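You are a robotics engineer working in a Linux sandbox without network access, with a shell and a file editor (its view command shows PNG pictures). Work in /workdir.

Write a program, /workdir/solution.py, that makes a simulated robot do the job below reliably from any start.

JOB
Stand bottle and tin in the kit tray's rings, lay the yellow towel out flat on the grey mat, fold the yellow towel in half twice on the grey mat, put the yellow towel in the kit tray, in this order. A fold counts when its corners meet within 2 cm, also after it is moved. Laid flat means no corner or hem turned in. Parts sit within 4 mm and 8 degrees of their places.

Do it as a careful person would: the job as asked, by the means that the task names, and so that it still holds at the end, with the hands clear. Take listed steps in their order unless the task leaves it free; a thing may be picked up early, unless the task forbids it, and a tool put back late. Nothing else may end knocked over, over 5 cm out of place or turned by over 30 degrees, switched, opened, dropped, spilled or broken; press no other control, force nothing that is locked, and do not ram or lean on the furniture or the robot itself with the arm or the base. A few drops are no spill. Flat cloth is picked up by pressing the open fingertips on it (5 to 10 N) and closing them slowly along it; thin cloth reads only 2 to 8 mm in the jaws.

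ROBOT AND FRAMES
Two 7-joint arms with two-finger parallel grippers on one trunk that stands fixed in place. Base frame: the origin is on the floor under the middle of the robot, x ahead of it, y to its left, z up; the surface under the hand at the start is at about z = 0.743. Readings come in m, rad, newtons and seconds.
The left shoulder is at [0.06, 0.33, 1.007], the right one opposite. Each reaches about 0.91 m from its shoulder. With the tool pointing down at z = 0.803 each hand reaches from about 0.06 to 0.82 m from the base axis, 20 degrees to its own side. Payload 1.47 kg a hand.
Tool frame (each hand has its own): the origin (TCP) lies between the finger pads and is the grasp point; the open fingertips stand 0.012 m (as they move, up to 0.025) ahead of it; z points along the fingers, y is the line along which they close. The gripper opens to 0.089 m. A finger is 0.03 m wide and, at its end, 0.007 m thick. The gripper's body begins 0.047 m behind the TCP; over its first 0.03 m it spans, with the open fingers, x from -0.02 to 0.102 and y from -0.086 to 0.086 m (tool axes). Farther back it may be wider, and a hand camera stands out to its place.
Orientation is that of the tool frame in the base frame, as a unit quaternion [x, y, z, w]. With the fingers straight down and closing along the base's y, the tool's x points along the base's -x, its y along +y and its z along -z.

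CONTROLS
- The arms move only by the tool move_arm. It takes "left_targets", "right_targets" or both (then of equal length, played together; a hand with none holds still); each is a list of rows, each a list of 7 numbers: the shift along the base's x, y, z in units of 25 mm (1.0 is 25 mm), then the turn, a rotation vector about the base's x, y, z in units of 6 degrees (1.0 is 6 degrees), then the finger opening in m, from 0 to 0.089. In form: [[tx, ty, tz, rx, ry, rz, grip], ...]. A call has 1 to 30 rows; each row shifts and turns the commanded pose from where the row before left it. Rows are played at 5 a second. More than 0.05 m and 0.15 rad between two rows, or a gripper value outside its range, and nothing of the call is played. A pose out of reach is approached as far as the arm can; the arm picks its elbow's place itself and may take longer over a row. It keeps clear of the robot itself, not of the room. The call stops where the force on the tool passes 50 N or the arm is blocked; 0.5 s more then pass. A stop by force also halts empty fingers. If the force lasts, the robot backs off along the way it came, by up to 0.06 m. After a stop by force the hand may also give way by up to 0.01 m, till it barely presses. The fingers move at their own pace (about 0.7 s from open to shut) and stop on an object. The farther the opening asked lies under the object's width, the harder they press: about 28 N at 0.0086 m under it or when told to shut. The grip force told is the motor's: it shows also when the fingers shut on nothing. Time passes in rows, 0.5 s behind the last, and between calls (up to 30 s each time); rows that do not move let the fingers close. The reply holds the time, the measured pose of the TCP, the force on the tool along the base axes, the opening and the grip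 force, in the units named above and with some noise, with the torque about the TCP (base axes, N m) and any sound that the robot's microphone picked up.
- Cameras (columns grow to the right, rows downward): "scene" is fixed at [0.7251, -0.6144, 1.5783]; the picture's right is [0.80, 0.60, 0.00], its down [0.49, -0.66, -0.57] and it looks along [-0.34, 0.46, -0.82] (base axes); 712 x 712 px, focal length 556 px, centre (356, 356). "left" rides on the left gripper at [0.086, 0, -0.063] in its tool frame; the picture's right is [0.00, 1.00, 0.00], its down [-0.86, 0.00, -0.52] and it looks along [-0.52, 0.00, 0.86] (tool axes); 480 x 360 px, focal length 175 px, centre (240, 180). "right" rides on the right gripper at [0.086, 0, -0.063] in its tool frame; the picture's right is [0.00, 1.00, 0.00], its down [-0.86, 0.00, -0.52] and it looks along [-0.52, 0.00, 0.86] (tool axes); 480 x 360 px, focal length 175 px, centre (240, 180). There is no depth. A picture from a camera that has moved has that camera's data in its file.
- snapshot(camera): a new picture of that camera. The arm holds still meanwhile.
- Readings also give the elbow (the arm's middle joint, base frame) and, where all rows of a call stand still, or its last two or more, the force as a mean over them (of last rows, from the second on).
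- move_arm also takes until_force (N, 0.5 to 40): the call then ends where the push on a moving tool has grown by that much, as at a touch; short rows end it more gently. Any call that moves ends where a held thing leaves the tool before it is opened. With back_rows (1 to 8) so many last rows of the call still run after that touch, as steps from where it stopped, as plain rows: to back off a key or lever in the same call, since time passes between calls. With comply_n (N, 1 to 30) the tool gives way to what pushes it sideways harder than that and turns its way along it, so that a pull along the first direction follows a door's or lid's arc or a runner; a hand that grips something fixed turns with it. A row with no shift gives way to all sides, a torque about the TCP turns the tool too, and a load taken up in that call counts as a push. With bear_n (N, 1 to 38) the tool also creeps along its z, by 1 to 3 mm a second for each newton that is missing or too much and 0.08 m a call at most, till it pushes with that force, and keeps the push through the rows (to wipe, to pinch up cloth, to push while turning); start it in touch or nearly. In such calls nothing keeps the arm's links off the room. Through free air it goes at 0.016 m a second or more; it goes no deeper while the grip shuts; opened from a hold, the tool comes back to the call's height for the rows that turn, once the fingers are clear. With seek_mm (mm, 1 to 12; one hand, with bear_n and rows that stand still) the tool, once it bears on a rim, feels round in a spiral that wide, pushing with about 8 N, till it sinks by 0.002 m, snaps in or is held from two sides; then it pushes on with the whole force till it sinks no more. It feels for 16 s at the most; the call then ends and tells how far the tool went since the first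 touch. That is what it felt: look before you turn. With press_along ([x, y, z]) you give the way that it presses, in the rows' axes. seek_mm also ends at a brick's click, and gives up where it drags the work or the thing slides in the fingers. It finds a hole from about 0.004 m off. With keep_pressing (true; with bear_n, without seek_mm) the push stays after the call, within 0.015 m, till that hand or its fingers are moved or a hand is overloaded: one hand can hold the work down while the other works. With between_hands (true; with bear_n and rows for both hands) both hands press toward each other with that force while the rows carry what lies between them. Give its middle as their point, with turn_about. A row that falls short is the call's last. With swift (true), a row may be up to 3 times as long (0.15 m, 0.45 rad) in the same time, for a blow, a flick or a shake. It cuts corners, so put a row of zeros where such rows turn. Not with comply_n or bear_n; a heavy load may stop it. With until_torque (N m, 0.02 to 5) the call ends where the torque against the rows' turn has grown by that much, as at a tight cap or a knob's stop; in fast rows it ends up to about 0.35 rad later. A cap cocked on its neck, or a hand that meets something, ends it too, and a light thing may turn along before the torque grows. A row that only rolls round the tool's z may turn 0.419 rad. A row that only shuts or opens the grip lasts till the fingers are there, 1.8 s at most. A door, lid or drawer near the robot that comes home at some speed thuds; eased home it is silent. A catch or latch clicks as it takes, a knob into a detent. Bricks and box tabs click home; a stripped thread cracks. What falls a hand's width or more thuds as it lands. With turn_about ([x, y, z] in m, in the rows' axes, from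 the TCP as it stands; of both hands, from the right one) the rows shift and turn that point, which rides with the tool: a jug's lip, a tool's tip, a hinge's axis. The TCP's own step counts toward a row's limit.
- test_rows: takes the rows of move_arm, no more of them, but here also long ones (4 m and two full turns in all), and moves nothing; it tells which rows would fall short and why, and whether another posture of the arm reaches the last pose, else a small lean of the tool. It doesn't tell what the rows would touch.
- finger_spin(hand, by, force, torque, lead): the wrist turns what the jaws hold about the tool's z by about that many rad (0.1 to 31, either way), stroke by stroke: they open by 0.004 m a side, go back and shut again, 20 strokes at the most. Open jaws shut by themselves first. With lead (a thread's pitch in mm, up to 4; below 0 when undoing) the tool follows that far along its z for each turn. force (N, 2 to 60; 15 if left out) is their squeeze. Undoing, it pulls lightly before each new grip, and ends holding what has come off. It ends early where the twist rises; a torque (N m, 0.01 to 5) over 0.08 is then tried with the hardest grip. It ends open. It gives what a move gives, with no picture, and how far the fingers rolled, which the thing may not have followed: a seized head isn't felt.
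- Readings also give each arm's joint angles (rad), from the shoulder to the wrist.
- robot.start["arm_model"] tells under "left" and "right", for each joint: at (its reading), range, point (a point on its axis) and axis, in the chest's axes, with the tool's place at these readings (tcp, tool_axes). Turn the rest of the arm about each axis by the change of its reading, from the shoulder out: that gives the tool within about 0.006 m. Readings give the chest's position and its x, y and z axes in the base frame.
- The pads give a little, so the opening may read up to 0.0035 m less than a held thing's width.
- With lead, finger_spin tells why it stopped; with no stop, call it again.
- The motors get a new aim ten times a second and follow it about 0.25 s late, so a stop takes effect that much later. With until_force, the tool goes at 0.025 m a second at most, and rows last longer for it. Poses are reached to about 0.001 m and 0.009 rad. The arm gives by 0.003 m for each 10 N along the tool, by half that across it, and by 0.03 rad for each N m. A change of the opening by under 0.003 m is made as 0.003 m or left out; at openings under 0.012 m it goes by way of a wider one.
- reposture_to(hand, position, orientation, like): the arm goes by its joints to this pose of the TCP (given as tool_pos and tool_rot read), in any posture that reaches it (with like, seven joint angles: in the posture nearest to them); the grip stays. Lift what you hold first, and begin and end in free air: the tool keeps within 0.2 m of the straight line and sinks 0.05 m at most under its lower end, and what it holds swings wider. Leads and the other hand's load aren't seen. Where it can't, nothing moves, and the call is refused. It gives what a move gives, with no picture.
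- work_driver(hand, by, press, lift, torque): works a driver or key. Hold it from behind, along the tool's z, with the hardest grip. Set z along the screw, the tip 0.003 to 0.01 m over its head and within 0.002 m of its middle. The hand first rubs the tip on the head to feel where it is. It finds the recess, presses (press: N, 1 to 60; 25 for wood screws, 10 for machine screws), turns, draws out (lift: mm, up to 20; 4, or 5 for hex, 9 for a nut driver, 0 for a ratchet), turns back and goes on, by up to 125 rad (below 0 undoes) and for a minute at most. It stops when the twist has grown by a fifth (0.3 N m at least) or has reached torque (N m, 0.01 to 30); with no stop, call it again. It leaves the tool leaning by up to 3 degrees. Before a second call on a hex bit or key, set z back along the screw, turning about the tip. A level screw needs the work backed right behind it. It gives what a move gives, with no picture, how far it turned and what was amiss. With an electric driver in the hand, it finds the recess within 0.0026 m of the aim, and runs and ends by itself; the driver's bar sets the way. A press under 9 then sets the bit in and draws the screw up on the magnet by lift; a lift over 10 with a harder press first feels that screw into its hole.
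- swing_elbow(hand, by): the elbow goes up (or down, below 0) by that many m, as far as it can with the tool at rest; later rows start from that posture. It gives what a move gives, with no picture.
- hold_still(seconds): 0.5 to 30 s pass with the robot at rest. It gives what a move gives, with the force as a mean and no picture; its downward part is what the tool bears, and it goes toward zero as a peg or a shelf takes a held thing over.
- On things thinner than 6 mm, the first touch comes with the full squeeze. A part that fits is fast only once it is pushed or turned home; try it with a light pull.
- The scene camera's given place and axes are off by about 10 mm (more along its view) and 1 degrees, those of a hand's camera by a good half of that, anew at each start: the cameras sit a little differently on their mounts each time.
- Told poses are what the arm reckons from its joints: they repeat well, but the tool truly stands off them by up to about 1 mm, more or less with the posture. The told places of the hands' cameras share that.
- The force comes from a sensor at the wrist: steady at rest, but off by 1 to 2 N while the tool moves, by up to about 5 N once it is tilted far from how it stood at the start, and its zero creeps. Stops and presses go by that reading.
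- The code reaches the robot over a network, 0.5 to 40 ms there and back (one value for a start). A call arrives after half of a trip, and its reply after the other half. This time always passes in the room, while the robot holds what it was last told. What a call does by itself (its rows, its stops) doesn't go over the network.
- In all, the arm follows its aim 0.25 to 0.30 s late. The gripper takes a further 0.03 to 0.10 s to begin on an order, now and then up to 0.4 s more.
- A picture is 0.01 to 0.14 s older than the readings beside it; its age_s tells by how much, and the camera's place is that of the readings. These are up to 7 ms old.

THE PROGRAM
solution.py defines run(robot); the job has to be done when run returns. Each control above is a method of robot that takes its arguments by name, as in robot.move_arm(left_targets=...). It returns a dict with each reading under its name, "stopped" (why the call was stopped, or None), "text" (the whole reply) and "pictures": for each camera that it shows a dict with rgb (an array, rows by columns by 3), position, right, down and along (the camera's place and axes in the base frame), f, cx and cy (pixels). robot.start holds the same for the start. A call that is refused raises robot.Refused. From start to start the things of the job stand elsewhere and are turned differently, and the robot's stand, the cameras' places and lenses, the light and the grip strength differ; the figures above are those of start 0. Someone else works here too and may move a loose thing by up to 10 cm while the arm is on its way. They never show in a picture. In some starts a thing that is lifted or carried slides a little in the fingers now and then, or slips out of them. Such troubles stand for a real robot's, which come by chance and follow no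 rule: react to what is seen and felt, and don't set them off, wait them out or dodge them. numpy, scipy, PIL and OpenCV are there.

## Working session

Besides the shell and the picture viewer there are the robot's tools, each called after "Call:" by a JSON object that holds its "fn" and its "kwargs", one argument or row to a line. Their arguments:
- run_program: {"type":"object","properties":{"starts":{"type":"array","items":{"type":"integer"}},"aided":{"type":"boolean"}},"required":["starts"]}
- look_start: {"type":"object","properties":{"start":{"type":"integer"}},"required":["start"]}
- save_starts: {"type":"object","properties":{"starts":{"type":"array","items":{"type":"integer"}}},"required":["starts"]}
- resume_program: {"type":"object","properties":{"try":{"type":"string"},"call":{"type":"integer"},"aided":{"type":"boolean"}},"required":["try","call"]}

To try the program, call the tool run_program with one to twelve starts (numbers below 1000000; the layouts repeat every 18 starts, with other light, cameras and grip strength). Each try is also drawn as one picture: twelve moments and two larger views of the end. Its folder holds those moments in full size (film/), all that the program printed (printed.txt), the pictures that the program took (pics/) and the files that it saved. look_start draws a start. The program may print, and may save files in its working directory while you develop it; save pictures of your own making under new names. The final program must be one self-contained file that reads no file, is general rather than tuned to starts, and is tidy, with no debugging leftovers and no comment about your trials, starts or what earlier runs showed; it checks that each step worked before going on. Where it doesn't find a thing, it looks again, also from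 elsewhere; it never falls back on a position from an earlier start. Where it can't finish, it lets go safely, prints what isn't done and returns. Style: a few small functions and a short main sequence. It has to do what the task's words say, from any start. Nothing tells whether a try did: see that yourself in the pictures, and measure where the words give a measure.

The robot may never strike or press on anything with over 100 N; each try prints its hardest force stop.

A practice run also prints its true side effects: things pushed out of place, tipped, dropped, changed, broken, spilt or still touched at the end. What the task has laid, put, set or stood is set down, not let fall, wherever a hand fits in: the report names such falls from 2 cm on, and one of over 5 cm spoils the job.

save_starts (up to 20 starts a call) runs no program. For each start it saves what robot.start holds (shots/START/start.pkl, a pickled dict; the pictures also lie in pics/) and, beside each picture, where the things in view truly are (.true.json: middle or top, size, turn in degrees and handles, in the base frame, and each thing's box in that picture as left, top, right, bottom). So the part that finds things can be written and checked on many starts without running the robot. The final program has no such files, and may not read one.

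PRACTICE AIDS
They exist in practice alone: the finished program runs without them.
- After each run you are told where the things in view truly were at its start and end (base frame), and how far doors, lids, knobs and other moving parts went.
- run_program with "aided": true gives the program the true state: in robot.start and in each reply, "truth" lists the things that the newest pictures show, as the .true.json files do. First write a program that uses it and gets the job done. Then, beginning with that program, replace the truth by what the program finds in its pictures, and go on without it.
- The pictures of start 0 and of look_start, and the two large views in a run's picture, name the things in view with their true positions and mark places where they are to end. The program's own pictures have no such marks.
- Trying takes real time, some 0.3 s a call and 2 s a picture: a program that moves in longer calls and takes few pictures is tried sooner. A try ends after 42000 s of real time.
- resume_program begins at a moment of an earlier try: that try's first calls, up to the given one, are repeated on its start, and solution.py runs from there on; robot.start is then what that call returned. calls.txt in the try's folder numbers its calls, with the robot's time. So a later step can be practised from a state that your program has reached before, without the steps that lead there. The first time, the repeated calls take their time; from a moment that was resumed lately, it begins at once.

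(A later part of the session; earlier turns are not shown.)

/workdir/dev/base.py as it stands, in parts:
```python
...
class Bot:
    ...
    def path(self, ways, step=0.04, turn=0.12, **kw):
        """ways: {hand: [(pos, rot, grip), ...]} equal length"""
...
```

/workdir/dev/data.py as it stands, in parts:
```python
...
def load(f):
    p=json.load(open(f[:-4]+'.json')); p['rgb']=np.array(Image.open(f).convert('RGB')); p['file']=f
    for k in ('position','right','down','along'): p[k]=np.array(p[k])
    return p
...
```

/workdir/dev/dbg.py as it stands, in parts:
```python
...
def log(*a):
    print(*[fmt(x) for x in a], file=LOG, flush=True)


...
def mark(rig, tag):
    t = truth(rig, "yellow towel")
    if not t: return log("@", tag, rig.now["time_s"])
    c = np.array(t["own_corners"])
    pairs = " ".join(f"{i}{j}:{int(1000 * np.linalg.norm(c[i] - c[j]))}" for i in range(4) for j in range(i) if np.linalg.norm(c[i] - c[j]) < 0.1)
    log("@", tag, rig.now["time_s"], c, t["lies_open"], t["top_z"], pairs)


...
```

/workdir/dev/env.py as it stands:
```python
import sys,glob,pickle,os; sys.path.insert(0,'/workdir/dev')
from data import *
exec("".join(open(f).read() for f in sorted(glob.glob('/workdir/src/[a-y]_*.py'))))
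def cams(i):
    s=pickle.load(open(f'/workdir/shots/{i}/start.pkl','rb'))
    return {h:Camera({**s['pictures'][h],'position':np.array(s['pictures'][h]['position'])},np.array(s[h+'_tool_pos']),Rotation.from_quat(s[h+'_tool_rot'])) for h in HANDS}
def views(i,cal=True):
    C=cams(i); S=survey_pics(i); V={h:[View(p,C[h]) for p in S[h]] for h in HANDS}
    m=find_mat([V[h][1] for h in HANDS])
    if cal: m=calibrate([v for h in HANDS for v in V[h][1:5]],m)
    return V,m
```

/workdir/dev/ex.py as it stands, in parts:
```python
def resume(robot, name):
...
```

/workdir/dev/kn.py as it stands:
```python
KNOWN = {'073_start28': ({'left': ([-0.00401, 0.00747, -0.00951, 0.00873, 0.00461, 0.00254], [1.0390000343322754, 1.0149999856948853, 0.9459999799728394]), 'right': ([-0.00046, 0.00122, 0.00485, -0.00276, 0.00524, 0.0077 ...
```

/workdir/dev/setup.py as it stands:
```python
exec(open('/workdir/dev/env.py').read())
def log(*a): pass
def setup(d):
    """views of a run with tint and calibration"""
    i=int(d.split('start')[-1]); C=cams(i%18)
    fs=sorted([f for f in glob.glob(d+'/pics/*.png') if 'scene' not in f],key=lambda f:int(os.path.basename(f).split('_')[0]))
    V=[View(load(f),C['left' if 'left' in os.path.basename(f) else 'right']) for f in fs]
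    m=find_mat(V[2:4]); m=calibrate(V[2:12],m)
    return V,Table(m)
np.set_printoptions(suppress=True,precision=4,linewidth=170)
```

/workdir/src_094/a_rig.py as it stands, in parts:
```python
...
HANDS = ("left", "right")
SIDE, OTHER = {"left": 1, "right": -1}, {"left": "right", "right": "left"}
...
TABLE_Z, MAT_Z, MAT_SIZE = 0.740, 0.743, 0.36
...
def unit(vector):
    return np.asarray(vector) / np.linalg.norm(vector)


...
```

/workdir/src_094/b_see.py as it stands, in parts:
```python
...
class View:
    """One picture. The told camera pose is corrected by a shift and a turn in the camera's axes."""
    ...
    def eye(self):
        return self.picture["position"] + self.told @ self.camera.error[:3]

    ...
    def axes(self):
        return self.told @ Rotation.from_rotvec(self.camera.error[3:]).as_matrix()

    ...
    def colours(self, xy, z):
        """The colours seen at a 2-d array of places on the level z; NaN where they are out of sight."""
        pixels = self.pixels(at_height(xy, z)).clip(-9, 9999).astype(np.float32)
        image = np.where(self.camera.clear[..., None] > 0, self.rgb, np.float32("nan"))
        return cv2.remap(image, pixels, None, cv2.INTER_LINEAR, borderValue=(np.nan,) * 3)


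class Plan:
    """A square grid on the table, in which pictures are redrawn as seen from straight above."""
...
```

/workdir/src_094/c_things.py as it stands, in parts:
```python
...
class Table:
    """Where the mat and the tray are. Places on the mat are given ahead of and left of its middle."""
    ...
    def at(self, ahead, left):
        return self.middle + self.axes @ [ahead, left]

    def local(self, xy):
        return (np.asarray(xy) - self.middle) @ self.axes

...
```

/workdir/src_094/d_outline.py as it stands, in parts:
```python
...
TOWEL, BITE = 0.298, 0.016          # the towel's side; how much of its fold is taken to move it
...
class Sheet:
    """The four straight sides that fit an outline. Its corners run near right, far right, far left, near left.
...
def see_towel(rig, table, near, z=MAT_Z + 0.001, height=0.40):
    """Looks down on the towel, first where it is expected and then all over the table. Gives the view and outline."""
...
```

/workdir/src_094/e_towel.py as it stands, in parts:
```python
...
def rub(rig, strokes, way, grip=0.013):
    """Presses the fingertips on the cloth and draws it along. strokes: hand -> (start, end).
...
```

```bash
cd /workdir; cat > dev/sl2.sh <<'E'
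#!/bin/bash
# compact: sl2.sh run starts
r=$1; shift
for s in "$@"; do echo "== $s"; sed -n '/^@ seen/,$p' /workdir/runs/${r}_start$s/log.txt | grep -v "^taut\|^tray\|^gaps\|^again\|^short" | sed -E 's/^refused.*/REF/; s/.*would meet the other arm.*/MEET/; s/.*held thing left.*/LEFT/; s/.*arm is stretched.*/FAR/; s/^(SHAKE|LAY) .* (\S+)$/\1 \2/; s/^@ seen ([0-9]+)\S* \[\[.*\]\] /\n@\1 /; s/^@ RESULT ([0-9]+)\S* \[\[.*\]\] /\n  R@\1 /; s/^flat\? //; s/^pinch \[\[(left|right) (\S+)\]\]/p\2/;s/^pinch \[\[left (\S+)\] \[right (\S+)\]\]/p\1,\2/; s/===== //' | tr '\n' '\t' | sed 's/\t\t/\n/g; s/\t/ /g' | cut -c1-${W:-260}; echo; done
E
chmod +x dev/sl2.sh; dev/sl2.sh 094 58 60 63
```

```text
== 58
 @198 .32 .803 10:99 [.2479 .1587 .1463 .1487] .0375 [32 54 20 36] [-.0715 .2425] -.3098 SHAKE 1 p.0023 p. p.0027
@276 .78 .758  [.2816 .2845 .3204 .1831] .0095 [23 19 29 18] [.087 .0525] -20.3 SHAKE -1 p.0048 p.0044
@335 .9 .759  [.3016 .271 .2904 .2699] .0123 [18 22 38 18] [-.0511 .0042] -.3391 STROKE
@362 1. .749  [.2996 .3002 .296 .2957] .0094 [21 22 34 19] [.015 .0008] -.346 CORNER 0
@376 1. .749  [.3002 .2997 .2959 .2959] .0098 [20 23 36 21] [.0147 .0009] -.3163 CORNER 1
@400 1. .756  [.3007 .3027 .2959 .2892] .0103 [20 23 34 23] [. -.0151] .4596 CORNER 2
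@415 1. .756  [.3016 .3032 .2952 .2893] .0107 [18 23 35 24] [.0003 -.0151] .6007 CORNER 3
@437 1. .757  [.3007 .3023 .2934 .2874] .0118 [19 23 36 23] [-.0142 -.0307] .466 SHAKE 1 p.004 p.0023
@488 .88 .758  [.3005 .2505 .2888 .2727] .0074 [19 19 18 20] [.0525 -.0102] 3.2 STROKE
@514 .98 .75  [.298 .2844 .298 .2815] .0038 [20 19 18 20] [-.0165 -.001] -.0004 SHAKE -1 p.0023 p.0044
@569 .92 .758  [.2979 .2703 .297 .2699] .0042 [19 19 20 17] [-.049 -.0002] .5753 STROKE
@596 1. .757  [.2971 .2857 .2975 .302] .0139 [19 20 20 20] [.0072 .0005] .0032 SHAKE 1 p.0023 p.0061
@653 .88 .76  [.3015 .2454 .2895 .2808] .0114 [20 22 19 21] [.0559 -.0039] 4.7 STROKE
@681 .96 .755  [.2949 .285 .2988 .2793] .0053 [21 20 20 21] [-.0151 .0007] -.0367 SHAKE -1 p.0084 MEET MEET MEET
@714 .89 .765  [.3023 .2666 .2797 .2761] .0173 [20 19 20 20] [-.0165 -.0011] .085 SHAKE 1 p.008 p.0044
@768 .86 .769  [.2753 .2733 .287 .2732] .0144 [20 34 16 20] [.0525 -.0027] -1.253 STROKE
@793 .97 .759  [.2969 .2975 .2824 .2967] .0206 [52 22 20 22] [-.0086 -.0139] -.4681 SHAKE -1 p.0032 MEET p.0044
@850 .91 .758  [.2988 .269 .2948 .2698] .0058 [18 22 19 19] [-.0477 -.0028] -.3138 STROKE
@875 .98 .759  [.2999 .2852 .2936 .2897] .0122 [20 21 19 22] [.0073 .0002] -.1014 SHAKE 1 p.0027 p.0023
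@934 .88 .773  [.3003 .2634 .2909 .2659] .0085 [22 16 20 22] [.055 .0088] -2.7 STROKE
@960 .99 .758  [.2961 .2865 .2988 .283] .0139 [22 24 19 19] [-.0027 -.0007] -.2668 SHAKE -1 p.004 p.0044 TROUBLE the watchdog ended it 

== 60
 @288 .32 .801 10:98 [.2821 .1515 .1217 .165] .0252 [19 30 22 23] [-.0606 .2547] -12.6 SHAKE 1 p.0044 p. p.0032
@357 .85 .768  [.2954 .2781 .3026 .2351] .0133 [21 17 27 18] [.0703 .0218] -10.0 STROKE
@383 1. .756  [.2961 .2985 .3 .2966] .0086 [21 23 19 18] [-.0093 .001] -.3803 fold_across p.0036,.0048
  R@420 .53 .752 21:3 30:7 neat? [.2985 .148 .2977 .148] .0055 True fold_along pinch .0036 .0036
  R@467 .26 .761 10:8 20:7 21:11 30:8 31:11 32:1 neat? [.1562 .1448 .1516 .1541] .0096 True drag_to_tray nip .008 [.5626 -.2396 .773]
  R@493 .27 .765 10:24 20:25 21:6 30:25 31:7 32:1 neat? [.1574 .1442 .1537 .1685] .02 True
@495 .27 .765 10:24 20:25 21:6 30:25 31:7 32:1 [.1596 .1464 .1546 .1693] .0197 [29 20 25 34] [-.0518 -.3104] 2.1 PULL p.0056
@530 .39 .788 21:18 [.2992 .0815 .2928 .1649] .0356 [24 36 34 22] [-.0037 .0021] 26.0 SHAKE -1 p.0048 p.004
@584 .52 .768 21:41 [.3975 .1849 .1517 .2365] .0508 [40 22 34 24] [-.1034 -.0058] -.2938 SHAKE 1 p.0008 p.0108 p.0072 REF FAR
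@649 .88 .767  [.2966 .2647 .2793 .2787] .0162 [20 46 16 38] [.0564 .0072] .2352 STROKE
@675 .98 .758  [.294 .3007 .2875 .2973] .0135 [20 20 18 28] [-.0006 .002] .8797 SHAKE -1 p.0024 p.0044
@728 .86 .76  [.2996 .2762 .2929 .2454] .0138 [20 18 17 19] [-.0527 .0071] 3.4 SHAKE 1 p.0048 p.004
@786 .78 .765  [.2665 .2734 .2586 .2616] .0195 [19 17 24 20] [.0591 .0144] -5.8 STROKE
@812 .88 .772  [.2695 .2926 .2687 .2915] .0149 [27 19 23 26] [-.0064 .012] 2.6 SHAKE -1 REF p.0056 MEET MEET MEET
@845 .83 .775  [.2738 .2931 .2377 .2959] .0135 [27 28 33 27] [-.0047 .0105] 3.0 SHAKE 1 p.0064 p.0036
@903 .82 .768  [.2946 .258 .2953 .2402] .0119 [20 19 18 33] [.0642 .0103] -3.0 STROKE
@929 1. .757  [.2952 .297 .3003 .297] .0111 [18 21 22 34] [-.0085 .0001] -.498 CORNER 0
@942 1. .758  [.2945 .297 .3001 .297] .0118 [19 21 21 27] [-.0105 -.] -.5431 fold_across p.0052,.0036
  R@979 .52 .761 10:15 32:13 neat? [.3032 .1514 .2921 .1445] .0085 True fold_along TROUBLE the watchdog ended it MEET 

== 63
 @190 .34 .802 10:97 [.2467 .1701 .1543 .1193] .0463 [23 29 32 37] [-.0251 .2877] -11.4 SHAKE 1 p.0044 p.0029 LEFT
@248 .38 .783 10:71 20:70 21:83 30:89 32:87 [.1963 .2356 .2104 .1457] .0473 [22 41 18 23] [.0603 .0853] 27.2 SHAKE -1 p.0044 p. p. LEFT
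@319 .4 .783 21:88 30:76 [.1906 .1965 .2083 .1892] .0342 [22 22 54 22] [.0782 .0421] -34.4 SHAKE 1 p.0051 p.004
@379 .53 .771  [.3393 .1777 .2468 .2378] .0583 [21 40 19 20] [.1208 .03] 49.3 SHAKE -1 p.0025 p.0061
@435 .9 .758  [.2957 .2658 .2939 .2688] .0136 [18 40 18 19] [-.0486 -.0017] .5801 STROKE
@459 .95 .749  [.2968 .2814 .2979 .2836] .0115 [21 39 19 21] [.0193 -.0036] 1.921 SHAKE 1 p.0084 p.0051
@514 .88 .767  [.3045 .2725 .2743 .2711] .0185 [19 19 16 20] [.0545 .0054] 3.2 STROKE
@539 .98 .759  [.2912 .284 .2973 .2871] .0159 [21 29 20 20] [-.0011 .0033] .6664 SHAKE -1 p.0044 p.0025
@596 .91 .758  [.2977 .2675 .297 .2651] .0075 [19 25 21 17] [-.0468 -.0001] .0773 STROKE
@621 .98 .749  [.2963 .2839 .2962 .2814] .0045 [21 21 19 20] [.0163 -.0001] .0116 SHAKE 1 p.0051 p.004
@673 .9 .758  [.2975 .272 .2974 .272] .0058 [21 16 16 21] [.053 -.0032] .0083 STROKE
@698 1. .759  [.2957 .2869 .2995 .2868] .0129 [21 21 20 20] [-.0009 .0008] .3728 SHAKE -1 p.0044 p.0055
@758 .92 .758  [.2991 .2679 .2976 .2672] .0044 [19 21 21 18] [-.0483 .0015] .1673 STROKE
@783 .98 .749  [.2984 .2834 .2966 .2832] .0038 [20 20 18 20] [.0176 -.001] .7769 SHAKE 1 p.0051 p.0047
@842 .92 .758  [.2988 .2723 .2954 .2709] .0057 [22 16 16 20] [.0522 .0006] -.3535 STROKE
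@869 1. .759  [.2967 .2884 .2966 .2948] .0114 [20 20 20 21] [-.0038 -.0003] -.0034 SHAKE -1 p.0047 p.0047
@932 .92 .759  [.2988 .2658 .2973 .2702] .0046 [17 20 20 18] [-.0475 .0001] .1594 STROKE
@958 .98 .75  [.2988 .2841 .2955 .2819] .004 [20 21 20 21] [.0174 -.0015] .3944 SHAKE 1 p.0032 p.0061 LEFT TROUBLE the watchdog ended it 
```

```bash
cd /workdir && dev/sl2.sh 094 54 55 56 57 59 61 62 64 65 | grep -v "^$"
```

```text
== 54
 @207 .32 .809 10:93 [.3083 .2031 .1073 .1688] .0292 [20 20 109 20] [-.0683 .2868] 3.1 SHAKE 1 p.008 p.006
@264 .72 .771  [.22 .2453 .2782 .266] .0158 [22 18 19 19] [.0618 .0168] -3.5 SHAKE -1 p.0053 p.0037
@324 .79 .771  [.2435 .2825 .3054 .2459] .0146 [22 20 19 20] [-.0604 -.0149] -6.1 STROKE
@348 .97 .763  [.2899 .2897 .3008 .2956] .0113 [21 19 19 23] [-.0098 .0153] -8.7 fold_across p.0023,.0023
  R@381 .51 .758 21:9 30:3 neat? [.2969 .1487 .2981 .1525] .0062 True fold_along pinch .0039 .0053
  R@431 .26 .762 10:10 20:6 21:4 30:2 31:10 32:6 neat? [.1537 .1474 .1534 .1501] .0058 True drag_to_tray nip .0044 [.4043 -.1892 .7706]
  R@455 .27 .759 10:8 20:6 21:2 30:3 31:7 32:4 neat? [.1539 .1489 .1543 .1553] .0052 True 
== 55
 @217 .26 .795  [.2298 .1808 .1448 .0783] .0439 [25 19 41 28] [-.0432 .3292] -3.2 SHAKE 1 p.0079 p.0023
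@274 .83 .763  [.2972 .2567 .2938 .2558] .0079 [20 16 20 17] [.0574 .0046] -.385 STROKE
@301 1. .752  [.2943 .3002 .2996 .2971] .0047 [19 20 18 18] [-.0084 .0013] .4984 fold_across p.0032,.0032
  R@339 .51 .754 21:9 30:5 neat? [.2997 .1478 .296 .1504] .0055 True fold_along pinch .004 .0036
  R@384 .25 .759 10:14 20:5 21:9 30:2 31:14 32:5 neat? [.1532 .1481 .153 .1481] .005 True drag_to_tray nip .0056 [.4062 -.1401 .7706]
  R@408 .26 .758 10:8 20:3 21:5 30:2 31:7 32:3 neat? [.1541 .151 .1541 .1508] .0052 True 
== 56
 @265 .35 .795 10:91 [.2459 .1507 .1625 .1681] .0406 [18 35 44 38] [-.0703 .2878] 11.0 SHAKE 1 p.0023 p.0029
@322 .87 .758  [.2924 .2692 .2993 .2512] .007 [20 20 19 19] [.0541 .008] -2.8 STROKE
@347 1. .75  [.2965 .298 .2995 .298] .005 [20 19 20 19] [-.008 .001] .294 fold_across p.0047,.0036
  R@387 .52 .753 21:5 30:4 neat? [.2982 .149 .2965 .1468] .0057 True fold_along pinch .0047 .
  R@427 .49 .763 21:6 30:2 neat? [.2698 .1483 .2945 .1447] .0074 False
@429 .49 .763 21:6 30:2 [.2725 .149 .2957 .1465] .0076 [20 21 24 23] [-.0335 .0009] .613 SHAKE -1 p.0036 p.0029
@492 .91 .758  [.302 .2705 .2912 .2686] .0051 [20 18 20 20] [-.0493 .0006] .3277 STROKE
@519 1. .749  [.301 .2983 .2934 .3001] .0058 [20 19 19 20] [-.0008 .0059] -2.4 fold_across p.0023,.0023
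  R@554 .52 .754 21:1 30:3 neat? [.3011 .151 .2978 .151] .0064 True fold_along pinch .0039 .0047
  R@604 .26 .759 10:10 20:8 21:5 30:1 31:9 32:7 neat? [.1563 .1494 .15 .1544] .0077 True drag_to_tray nip .0044 [.513 -.0929 .7707]
  R@629 .27 .758 10:5 20:3 21:3 30:1 31:6 32:4 neat? [.1545 .1499 .1528 .1532] .0061 True 
== 57
 @187 .31 .801  [.2523 .1336 .1379 .1672] .0338 [64 33 32 17] [-.0327 .3029] -16.4 SHAKE 1 p.0024 p.0032
@249 .85 .758  [.2963 .255 .2974 .255] .0054 [24 18 17 19] [.0605 .0062] -.2548 STROKE
@274 1. .749  [.2953 .2973 .3007 .297] .0062 [22 19 19 19] [-.0092 .001] .517 fold_across p.006,.0068
  R@311 .52 .756 21:5 30:5 neat? [.2992 .1485 .293 .1502] .006 True fold_along pinch .006 .0056 MEET
  R@360 .25 .768 10:12 20:5 21:11 30:4 31:13 32:2 neat? [.1509 .1422 .1545 .1551] .0098 True drag_to_tray nip .006 [.5603 -.2462 .7733]
  R@386 .27 .766 10:21 20:26 21:9 30:24 31:9 32:3 neat? [.1589 .143 .155 .1658] .0179 True
@388 .27 .766 10:21 20:26 21:9 30:24 31:9 32:3 [.1617 .1441 .1565 .166] .0186 [22 20 28 28] [-.0491 -.3072] -.8109 PULL p.0024
@420 .43 .773 21:15 [.2948 .1119 .3058 .1405] .031 [24 25 25 24] [-.0038 .0061] 18.8 SHAKE -1 p.0024 p.0052
@474 .92 .759  [.2997 .2694 .2958 .2721] .005 [19 20 20 18] [-.0516 .001] -.41 SHAKE 1 p.0056 p.0056 FAR REF FAR
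@532 .97 .759  [.2985 .2771 .2933 .2972] .0082 [19 18 18 19] [.0667 -.0066] 3.3 STROKE
@558 1. .748  [.2968 .3004 .299 .298] .0047 [19 19 19 19] [-.0068 .001] .3521 fold_across p.0036,.0028
  R@598 .53 .755 21:4 30:6 neat? [.3 .149 .2963 .149] .0047 True fold_along pinch .0052 .0064 MEET MEET
  R@649 .26 .759 10:13 20:3 21:14 30:5 31:15 32:3 neat? [.1537 .1463 .153 .1534] .0047 True drag_to_tray nip .0044 [.5652 -.2449 .7706]
  R@673 .26 .758 10:7 20:5 21:5 30:3 31:4 32:3 neat? [.1537 .1498 .1537 .1542] .0045 True 
== 59
 @206 .26 .802 10:88 21:97 [.1989 .1467 .1073 .1618] .0349 [25 32 20 27] [-.0362 .2339] -25.3 SHAKE 1 p.0053 p.0032
@268 .72 .77  [.2779 .1885 .2714 .2834] .016 [24 22 36 19] [.081 -.0054] 9.1 STROKE
@294 .86 .764  [.2942 .2378 .2968 .283] .0157 [19 20 19 20] [-.0209 -.0025] 1.229 SHAKE -1 p.0028 p.0024
@351 .92 .758  [.3004 .2715 .2954 .2688] .0046 [22 20 21 19] [-.0511 -.0004] .0714 STROKE
@375 .99 .754  [.2997 .2869 .298 .2978] .0063 [22 19 20 20] [-.0045 .0144] -7.2 SHAKE 1 p.0053 p.0038
@431 .89 .771  [.299 .2734 .2985 .2565] .0065 [20 19 16 20] [.0558 .0038] -2.6 STROKE    !! stop 446.3 stopped in row 11 (right hand): the arm was blocked; the commanded pose is now the measured one
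@458 .99 .755  [.2935 .2885 .3001 .299] .0094 [21 22 21 20] [-.0005 .0047] 2.6 SHAKE -1 p.0024 p.0059 LEFT
@511 .44 .788 20:15 [.1598 .1912 .2175 .3842] .0518 [18 30 42 21] [-.0278 -.1285] 7.9 SHAKE 1 p.0035 p.0038 MEET
@575 .44 .773 20:18 [.2932 .2807 .3712 .0297] .0488 [22 33 20 19] [.131 .0223] -47.5 SHAKE -1 p.0035 p.0032
@630 .64 .78  [.2414 .2738 .1886 .2587] .0193 [18 21 22 23] [-.0588 .0014] -.3029 SHAKE 1 p.0046 p.0024
@681 .88 .77  [.2982 .2713 .2897 .2713] .011 [21 17 32 19] [.0535 -.0104] 2.6 STROKE    !! stop 695.8 stopped in row 9 (right hand): the arm was blocked; the commanded pose is now the measured one
@707 .98 .758  [.2882 .2898 .3001 .2995] .01 [24 20 20 20] [.0025 .005] 1.695 SHAKE -1 p.0073 p.0053
@763 .88 .769  [.2851 .264 .2995 .2726] .0111 [18 21 20 18] [-.0585 -.0113] -4.4 STROKE
@788 1. .755  [.297 .2936 .2996 .3004] .0079 [21 20 20 21] [-.0077 .0125] -7.0 fold_across p.0059,.0024
  R@824 .51 .754 21:2 30:4 neat? [.3011 .1451 .2941 .154] .0088 True fold_along pinch .0056 .0063
  R@874 .25 .759 10:6 20:3 21:6 30:3 31:8 32:2 neat? [.1524 .1491 .153 .1472] .0062 True drag_to_tray nip .0053 [.4091 -.193 .7717]
  R@899 .27 .759 10:4 20:3 21:3 30:3 31:5 32:2 neat? [.1542 .1507 .1541 .1516] .0049 True 
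== 61
 @179 .28 .809  [.2581 .1741 .1385 .0979] .0319 [17 22 81 24] [-.0924 .2582] -13.3 SHAKE 1 p.0096 p.0023
@229 .88 .77  [.2957 .2754 .294 .2648] .0163 [22 18 15 19] [.0572 .0108] -3.9 STROKE
@255 1. .75  [.2946 .2999 .2998 .296] .0053 [19 19 21 18] [-.0088 .0016] .4895 fold_across p.0023,.0023
  R@290 .53 .752 21:4 30:6 neat? [.2997 .1481 .2976 .1481] .004 True fold_along pinch .0039 .0036
  R@339 .26 .76 10:13 20:7 21:10 30:6 31:15 32:9 neat? [.152 .1458 .1522 .1539] .007 True drag_to_tray nip .0044 [.4608 -.0931 .7709]
  R@362 .24 .758 10:10 20:7 21:6 30:4 31:10 32:7 neat? [.1531 .1475 .1532 .1514] .0041 True 
== 62
 @185 .3 .797 10:84 [.2402 .2282 .1207 .0915] .0522 [48 20 65 35] [-.0812 .2213] -28.4 SHAKE -1 p.0023 p.0035
@240 .82 .772  [.2769 .2685 .2487 .2791] .0146 [16 17 20 21] [-.0541 -.0071] -.9204 STROKE
@267 .94 .763  [.2818 .2971 .2791 .2972] .0095 [19 17 28 20] [.0096 .0075] 1.627 SHAKE 1 p.0023 p.0043
@321 .88 .766  [.2981 .2749 .2918 .2573] .0093 [22 17 35 19] [.0563 .011] -3.3 STROKE
@347 1. .755  [.2933 .2986 .3017 .298] .0128 [20 19 20 19] [-.0089 .0017] .8009 SHAKE -1 p.0023 p.0023
@402 .92 .759  [.2978 .2702 .2983 .27] .0117 [18 20 20 17] [-.049 -.0014] .3715 STROKE
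@427 1. .749  [.2999 .2983 .2935 .3019] .0052 [23 19 21 21] [.009 -.0006] -.4789 fold_across p.0023,.0029
  R@467 .52 .753 21:2 30:3 neat? [.3028 .149 .2926 .1491] .0055 True fold_along pinch .0043 .0043
  R@517 .24 .761 10:8 20:10 21:2 30:7 31:10 32:12 neat? [.153 .149 .153 .149] .004 True drag_to_tray nip .0049 [.4082 -.1425 .7705]
  R@541 .27 .76 10:8 20:8 21:3 30:4 31:11 32:11 neat? [.1533 .1512 .1551 .152] .0044 True 
== 64
 @189 .32 .805 10:81 [.2916 .2038 .1418 .1221] .0286 [18 20 69 35] [-.0549 .3063] 3.1 SHAKE 1 p.0029 p.0036
@257 .91 .757  [.2929 .2721 .3009 .2721] .0079 [24 19 18 18] [.052 .0013] -.8632 STROKE
@282 1. .751  [.2976 .2984 .301 .296] .0062 [20 20 20 20] [-.0128 -.0036] -1.371 fold_across p.0032,.0023
  R@320 .53 .753 21:8 30:3 neat? [.3 .1487 .2991 .1487] .0041 True fold_along pinch .004 .0036
  R@361 .26 .759 10:8 20:8 21:2 30:2 31:6 32:7 neat? [.153 .1498 .153 .1488] .0041 True drag_to_tray nip .0043 [.5122 -.1417 .771]
  R@386 .26 .758 10:7 20:6 21:2 30:2 31:5 32:5 neat? [.1536 .1519 .1535 .1499] .0049 True 
== 65
 @203 .29 .806 10:91 [.2152 .1578 .1563 .1249] .0531 [47 21 60 29] [-.0837 .2761] -7.7 SHAKE 1 p.0025 p.0025
@255 .75 .774  [.2219 .251 .2792 .2777] .0214 [22 18 17 19] [.0617 .011] -.9942 SHAKE -1 p.0075 p.0032
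@314 .8 .771  [.2602 .2645 .2657 .2676] .026 [16 20 18 41] [-.0482 .0041] 1.438 STROKE
@339 .89 .772  [.2672 .2986 .2701 .2929] .0152 [20 19 27 22] [.0073 .0048] -.2021 SHAKE 1 p.0025 p.0025
@389 .92 .758  [.298 .2725 .298 .2718] .0095 [30 18 16 20] [.0539 -.001] .0003 STROKE
@415 1. .751  [.2935 .2976 .3003 .2955] .0063 [22 19 20 20] [-.0073 .] .2078 fold_across p.0025,.0032
  R@451 .52 .752 21:3 30:7 neat? [.2976 .1451 .2952 .1511] .0072 True fold_along pinch .0045 .0053
  R@500 .25 .759 10:4 20:6 21:3 30:3 31:7 32:8 neat? [.1529 .149 .1523 .1491] .0056 True drag_to_tray nip .0045 [.4085 -.1436 .7709]
  R@523 .26 .757 10:2 20:4 21:3 30:1 31:4 32:5 neat? [.1541 .1509 .1538 .1506] .0063 True 
```

```bash
cd /workdir && cat dev/seen.py dev/mx.sh dev/known.py dev/kn.py dev/r4.py; python3 dev/seen.py 094_start63 5 400
```

```text
"""seen.py run_start[,..] cols width [slice]: top views of the towel (plan-rectified) at each look from high up after the survey"""
import sys
exec(open('/workdir/dev/setup.py').read())
ims=[]; cols,w=int(sys.argv[2]),int(sys.argv[3]); sl=eval('slice(%s)'%(sys.argv[4] if len(sys.argv)>4 else 'None'))
for r in sys.argv[1].split(','):
    d=glob.glob(f'/workdir/runs/{r}')[0]; V,T=setup(d); out=[]
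    for v in V[12:]:
        if v.eye[2]>1.03 and abs(v.axes[2,2]+np.cos(np.radians(16.2)))<0.01:
            line,whole=outline_in(v,v.eye[:2],MAT_Z)
            if line is None: continue
            c=(line.min(0)+line.max(0))/2; pl=Plan(c,0.38,0.38/w*0.9999)
            im=np.nan_to_num(v.colours(pl.xy,MAT_Z))[::-1,::-1].clip(0,255).astype(np.uint8).copy()
            cv2.putText(im,r.replace('start','')+' '+os.path.basename(v.picture['file'])[:5],(3,12),0,0.4,(255,0,255)); out.append(im)
    ims+=out[sl]
sheet(ims,cols)
#!/bin/bash
cd /workdir; (cat src/[a-y]_*.py dev/dbg.py dev/ex.py dev/kn.py; echo; cat dev/$1.py) > solution.py; python3 -m py_compile solution.py; date
"""known.py runs... : writes dev/kn.py with calibration of runs"""
exec(open('/workdir/dev/setup.py').read())
KNOWN={}
try: exec(open('/workdir/dev/kn.py').read())
except Exception: pass
KNOWN={k:v for k,v in KNOWN.items() if k>'073'}
for run in sys.argv[1:]:
    V,T=setup(f'/workdir/runs/{run}')
    C={h:next(v.camera for v in V if h in os.path.basename(v.picture['file'])) for h in HANDS}
    KNOWN[run]=({h:(C[h].error.round(5).tolist(),C[h].tint.round(4).tolist()) for h in HANDS},[*T.middle.round(5).tolist(),round(float(T.turn),3)])
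    print(run,KNOWN[run][1])
open('/workdir/dev/kn.py','w').write('KNOWN = '+repr(KNOWN)+'\n')
KNOWN = {'073_start28': ({'left': ([-0.00401, 0.00747, -0.00951, 0.00873, 0.00461, 0.00254], [1.0390000343322754, 1.0149999856948853, 0.9459999799728394]), 'right': ([-0.00046, 0.00122, 0.00485, -0.00276, 0.00524, 0.00772], [1.0428999662399292, 1.0063999891281128, 0.9506999850273132])}, [0.54453, -0.04481, -0.037]), '073_start35': ({'left': ([-0.00239, -0.00274, -0.01081, 0.00455, -0.01039, 0.00049], [1.024399995803833, 1.0027999877929688, 0.9726999998092651]), 'right': ([-0.00107, -0.0022, 0.00519, -0.0022, -0.00093, -0.00609], [1.0191999673843384, 1.013800024986267, 0.9670000076293945])}, [0.49543, -0.09463, 0.119]), '073_start20': ({'left': ([0.00718, 0.00147, -0.01421, -0.00295, -0.00263, -0.00438], [1.0448999404907227, 1.0127999782562256, 0.942300021648407]), 'right': ([-0.00489, 0.00088, -0.00174, 0.00662, 0.00028, -0.00218], [1.027999997138977, 1.0196000337600708, 0.9524000287055969])}, [0.54588, 0.00659, 0.37]), '073_start34': ({'left': ([-0.0023, 0.00082, -0.01353, 0.00527, -0.00372, -0.00061], [1.00409996509552, 1.0174000263214111, 0.9785000085830688]), 'right': ([-0.00455, 0.00407, -0.00187, 0.00063, 0.01075, 0.00404], [0.9876000285148621, 1.0155999660491943, 0.9968000054359436])}, [0.44485, -0.04466, -0.017]), '089_start44': ({'left': ([-0.00616, -0.00056, 0.00313, -0.00169, 0.00852, -0.01136], [1.0741000175476074, 1.0214999914169312, 0.9043999910354614]), 'right': ([0.00541, 0.00334, -0.00227, 0.00542, 0.00132, -0.00319], [1.059499979019165, 1.020799994468689, 0.9196000099182129])}, [0.445, -0.04553, 0.046]), '089_start40': ({'left': ([0.0014, 8e-05, 0.0012, 0.00427, -0.00782, -0.01133], [1.0842000246047974, 0.9983000159263611, 0.9175000190734863]), 'right': ([0.00133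, 0.00128, -0.01003, 0.00796, -0.00113, -3e-05], [1.026900053024292, 1.0130000114440918, 0.960099995136261])}, [0.54526, -0.04486, -0.002]), '089_start39': ({'left': ([0.00653, -0.00305, -0.00379, -0.0034, 0.0018, -0.00198], [1.0087000131607056, 1.0068000555038452, 0.984499990940094]), 'right': ([-0.00042, 0.00762, 0.01073, 0.00052, 0.00272, 0.00495], [1.0144000053405762, 1.0041999816894531, 0.9814000129699707])}, [0.59552, -0.14515, -0.074])}
def run(robot):
    rig, table = resume(robot, NAME)
    OPT["limit"] += 100
    locate_tray(rig, table)
    global see_towel
    plain = see_towel
    def first(rig, table, near, *a):
        global see_towel
        see_towel = plain
        return plain(rig, table, table.middle, *a)
    see_towel = first
    try: pack_towel(rig, table)
    except Trouble as t: log("TROUBLE", t)
NAME = "089_start44"
```

View /tmp/a.png

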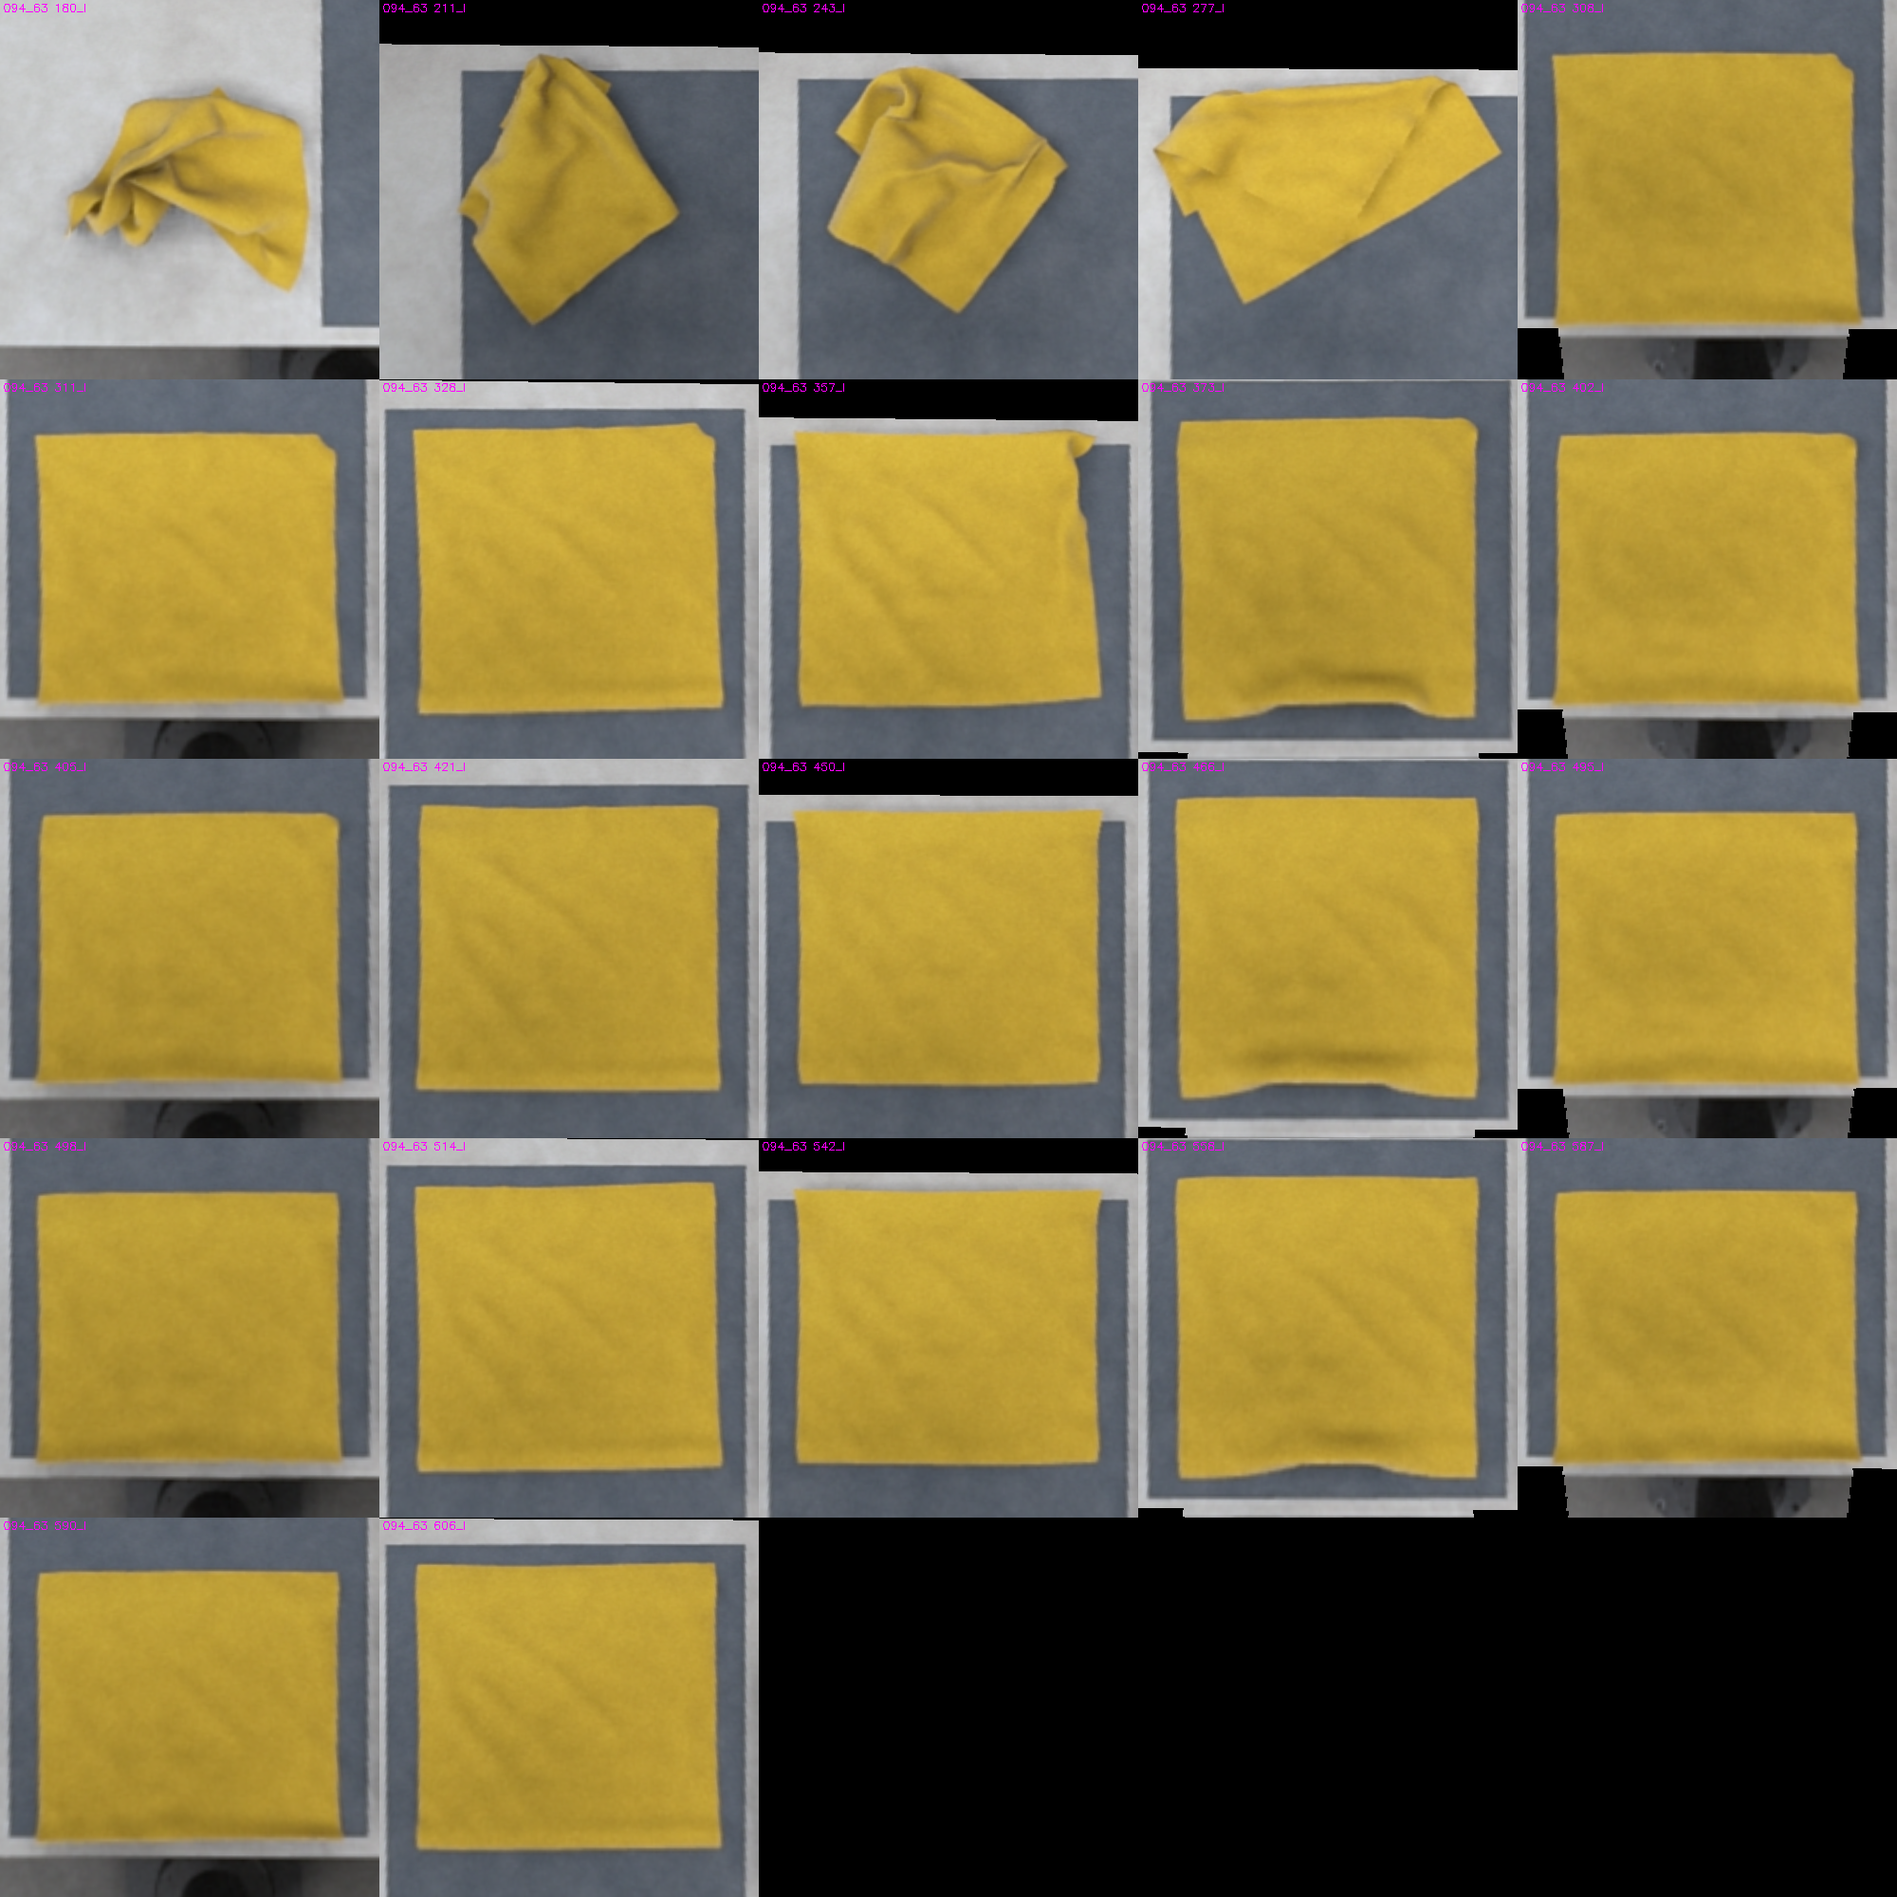

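```bash
cd /workdir && cat dev/ex.py; grep -n "^4[0-2][0-9]" runs/094_start63/calls.txt | cut -c1-110 | sed -n 1,30p; python3 dev/known.py 094_start63 094_start58 094_start59 094_start57 094_start60
```

```text
def resume(robot, name):
    s = dict(robot.start)
    s.setdefault("truth", [])
    s["pictures"] = {h: robot.snapshot(camera=h)["pictures"][h] for h in HANDS}
    robot.start = s
    rig = Rig(robot)
    cams, mat = KNOWN[name]
    for h in HANDS:
        rig.grip[h] = min(OPEN, rig.gap(h)) if rig.gap(h) > 0.012 else 0.0
        rig.camera[h].error, rig.camera[h].tint = np.array(cams[h][0]), np.float32(cams[h][1])
    OPT.update(limit=s["time_s"] + 400, out=0.007)
    return rig, Table(np.array(mat))


def pat(rig, hand, xy, yaw, slide=(0, 0), push=3):
    rig.go(hand, tips(hand, xy, 0.775, yaw, 0.013), step=0.03)
    rig.go(hand, tips(hand, xy, 0.742, yaw), until_force=push, step=0.005)
    if np.any(slide):
        bearing_down(rig, {hand: [pose(), shifted(rig, hand, slide)]}, push, step=0.005)
    rig.go(hand, shifted(rig, hand, z=0.03), step=0.02)
400:400 641.2 s move_arm
401:401 641.2 s snapshot
402:402 642.7 s move_arm
403:403 644.8 s move_arm
404:404 646.1 s move_arm
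405:405 653.0 s move_arm
406:406 655.7 s move_arm
407:407 657.8 s move_arm
408:408 658.5 s move_arm
409:409 659.3 s move_arm
410:410 664.8 s move_arm
411:411 667.1 s move_arm
412:412 668.0 s move_arm
413:413 669.8 s reposture_to
414:414 670.5 s move_arm
415:415 672.3 s reposture_to
416:416 673.5 s move_arm
417:417 673.5 s snapshot
418:418 673.8 s snapshot
419:419 675.9 s reposture_to
420:420 677.1 s move_arm
421:421 680.7 s reposture_to
422:422 682.0 s move_arm
423:423 683.1 s move_arm
424:424 684.5 s move_arm
425:425 685.8 s move_arm
426:426 688.1 s move_arm
427:427 689.3 s move_arm
428:428 690.4 s move_arm
429:429 694.2 s reposture_to
094_start63 [0.49573, 0.05466, -0.143]
094_start58 [0.54435, -0.04452, 0.09]
094_start59 [0.39499, -0.09471, 0.019]
094_start57 [0.59516, -0.14414, 0.103]
094_start60 [0.59456, -0.14408, -0.204]
```

```bash
cd /workdir && sed -n 380,392p runs/094_start63/calls.txt; cat > dev/r6.py <<'E'
def seen(rig, table, tag):
    view, line = see_towel(rig, table, table.middle)
    mark(rig, "seen " + tag)
    sheet = Sheet(line)
    log("flat?", sheet.sides, sheet.flaw, (sheet.blunt * 1000).astype(int), table.local(sheet.middle))
    return sheet


def draw2(rig, table, sheet, forward, hem, inset=0.018):
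    left, right = sheet.corners[[2, 1] if forward > 0 else [3, 0]]
    way, along = forward * table.axes[:, 0], unit(left - right)
    half = min(np.linalg.norm(left - right) + 0.02, TOWEL) / 2
    rub(rig, {h: (corner - SIDE[h] * 0.024 * along - inset * way, table.at(forward * (hem - inset), SIDE[h] * (half - 0.024)))
              for h, corner in zip(HANDS, (left, right))}, way)


def run(robot):
    rig, table = resume(robot, NAME)
    sheet = seen(rig, table, "start")
    draw2(rig, table, sheet, -1, 0.203, 0.04)
    sheet = seen(rig, table, "out")
    draw2(rig, table, sheet, 1, 0.15)
    sheet = seen(rig, table, "back")
NAME = "094_start63"
E
dev/mx.sh r6
```

```text
380 607.3 s move_arm
381 608.6 s move_arm
382 611.0 s move_arm
383 612.5 s move_arm
384 613.7 s move_arm
385 617.1 s reposture_to
386 618.4 s move_arm
387 620.4 s reposture_to
388 621.6 s move_arm
389 621.6 s snapshot
390 621.8 s snapshot
391 623.6 s reposture_to
392 624.3 s move_arm
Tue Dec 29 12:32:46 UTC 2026
```

Call:
{"fn": "resume_program", "kwargs": {
  "try": "094_start63",
  "call": 388,
  "aided": true
}}

```text
start 63: the program ran to its end; ended at 675 s after 38 calls; force stops 0; side effects: none; picture: runs/095_start63/film.png
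truly, at the start (base frame, m): polish bottle middle [0.6, 0.387, 0.801], turned -93.0 degrees; wax tin middle [0.655, 0.301, 0.76], turned -116.0 degrees; yellow towel middle [0.461, 0.377, 0.756], its own corners [[0.405, 0.49, 0.752], [0.448, 0.403, 0.741], [0.35, 0.267, 0.741], [0.557, 0.338, 0.742]], 34% lying open; grey mat top [0.495, 0.055, 0.743], turned -90.0 degrees; kit tray top [0.448, -0.263, 0.744], turned -90.0 degrees; kit tray middle [0.48, -0.263, 0.757], turned -90.0 degrees
truly, at the end (base frame, m): polish bottle middle [0.594, -0.309, 0.805], turned -93.0 degrees; wax tin middle [0.594, -0.209, 0.764], turned -117.0 degrees; yellow towel middle [0.487, 0.055, 0.745], its own corners [[0.636, 0.201, 0.744], [0.636, -0.091, 0.744], [0.341, -0.095, 0.744], [0.34, 0.201, 0.744]], 100% lying open; grey mat top [0.495, 0.055, 0.743], turned -90.0 degrees; kit tray top [0.448, -0.263, 0.744], turned -90.0 degrees; kit tray middle [0.481, -0.263, 0.757], turned -90.0 degrees
```

```bash
cd /workdir; cat runs/095_start63/log.txt; ls runs/095_start63/pics; cat dev/setup.py
```

```text
@ seen start 623.1 [[.653 .201 .744] [.651 -.093 .744] [.385 -.092 .744] [.386 .202 .744]] .98 .749 
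flat? [.2975 .2834 .2958 .2819] .0037 [20 22 19 20] [.0163 -.0003]
@ seen out 649.6 [[.583 .209 .744] [.586 -.088 .744] [.324 -.09 .744] [.316 .202 .744]] .92 .758 
flat? [.2952 .2688 .2998 .2751] .0116 [22 22 19 19] [-.0438 .0034]
@ seen back 675.2 [[.636 .201 .744] [.636 -.091 .744] [.341 -.095 .744] [.34 .201 .744]] 1. .751 
flat? [.2999 .3001 .295 .2947] .0048 [20 21 20 22] [-.0073 -.0007]
436_left.json
436_left.png
437_right.json
437_right.png
440_left.json
440_left.png
441_scene.json
441_scene.png
456_left.json
456_left.png
457_scene.json
457_scene.png
472_left.json
472_left.png
473_scene.json
473_scene.png
exec(open('/workdir/dev/env.py').read())
def log(*a): pass
def setup(d):
    """views of a run with tint and calibration"""
    i=int(d.split('start')[-1]); C=cams(i%18)
    fs=sorted([f for f in glob.glob(d+'/pics/*.png') if 'scene' not in f],key=lambda f:int(os.path.basename(f).split('_')[0]))
    V=[View(load(f),C['left' if 'left' in os.path.basename(f) else 'right']) for f in fs]
    m=find_mat(V[2:4]); m=calibrate(V[2:12],m)
    return V,Table(m)
np.set_printoptions(suppress=True,precision=4,linewidth=170)
```

```bash
cd /workdir && cat > dev/rs.py <<'E'
"""rs.py resume_run[,..] name cols width [size]: top views of a resumed run, with the calibration of the named try"""
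import sys
exec(open('/workdir/dev/setup.py').read()); exec(open('/workdir/dev/kn.py').read())
name=sys.argv[2]; cols,w=int(sys.argv[3]),int(sys.argv[4]); ims=[]
C=cams(int(name.split('start')[1])%18)
for h in HANDS: C[h].error,C[h].tint=np.array(KNOWN[name][0][h][0]),np.float32(KNOWN[name][0][h][1])
T=Table(np.array(KNOWN[name][1]))
for r in sys.argv[1].split(','):
    d=glob.glob(f'/workdir/runs/{r}_*')[0]
    for f in sorted([f for f in glob.glob(d+'/pics/*.png') if 'scene' not in f])[2:]:
        v=View(load(f),C['left' if 'left' in os.path.basename(f) else 'right'])
        if v.eye[2]>1.03:
            pl=Plan(T.middle,0.44,0.44/w*0.9999)
            im=np.nan_to_num(v.colours(pl.xy,MAT_Z))[::-1,::-1].clip(0,255).astype(np.uint8).copy()
            cv2.putText(im,r+' '+os.path.basename(f)[:5],(3,12),0,0.4,(255,0,255)); ims.append(im)
sheet(ims,cols)
E
python3 dev/rs.py 095 094_start63 3 500
```

```text
(no output)
```

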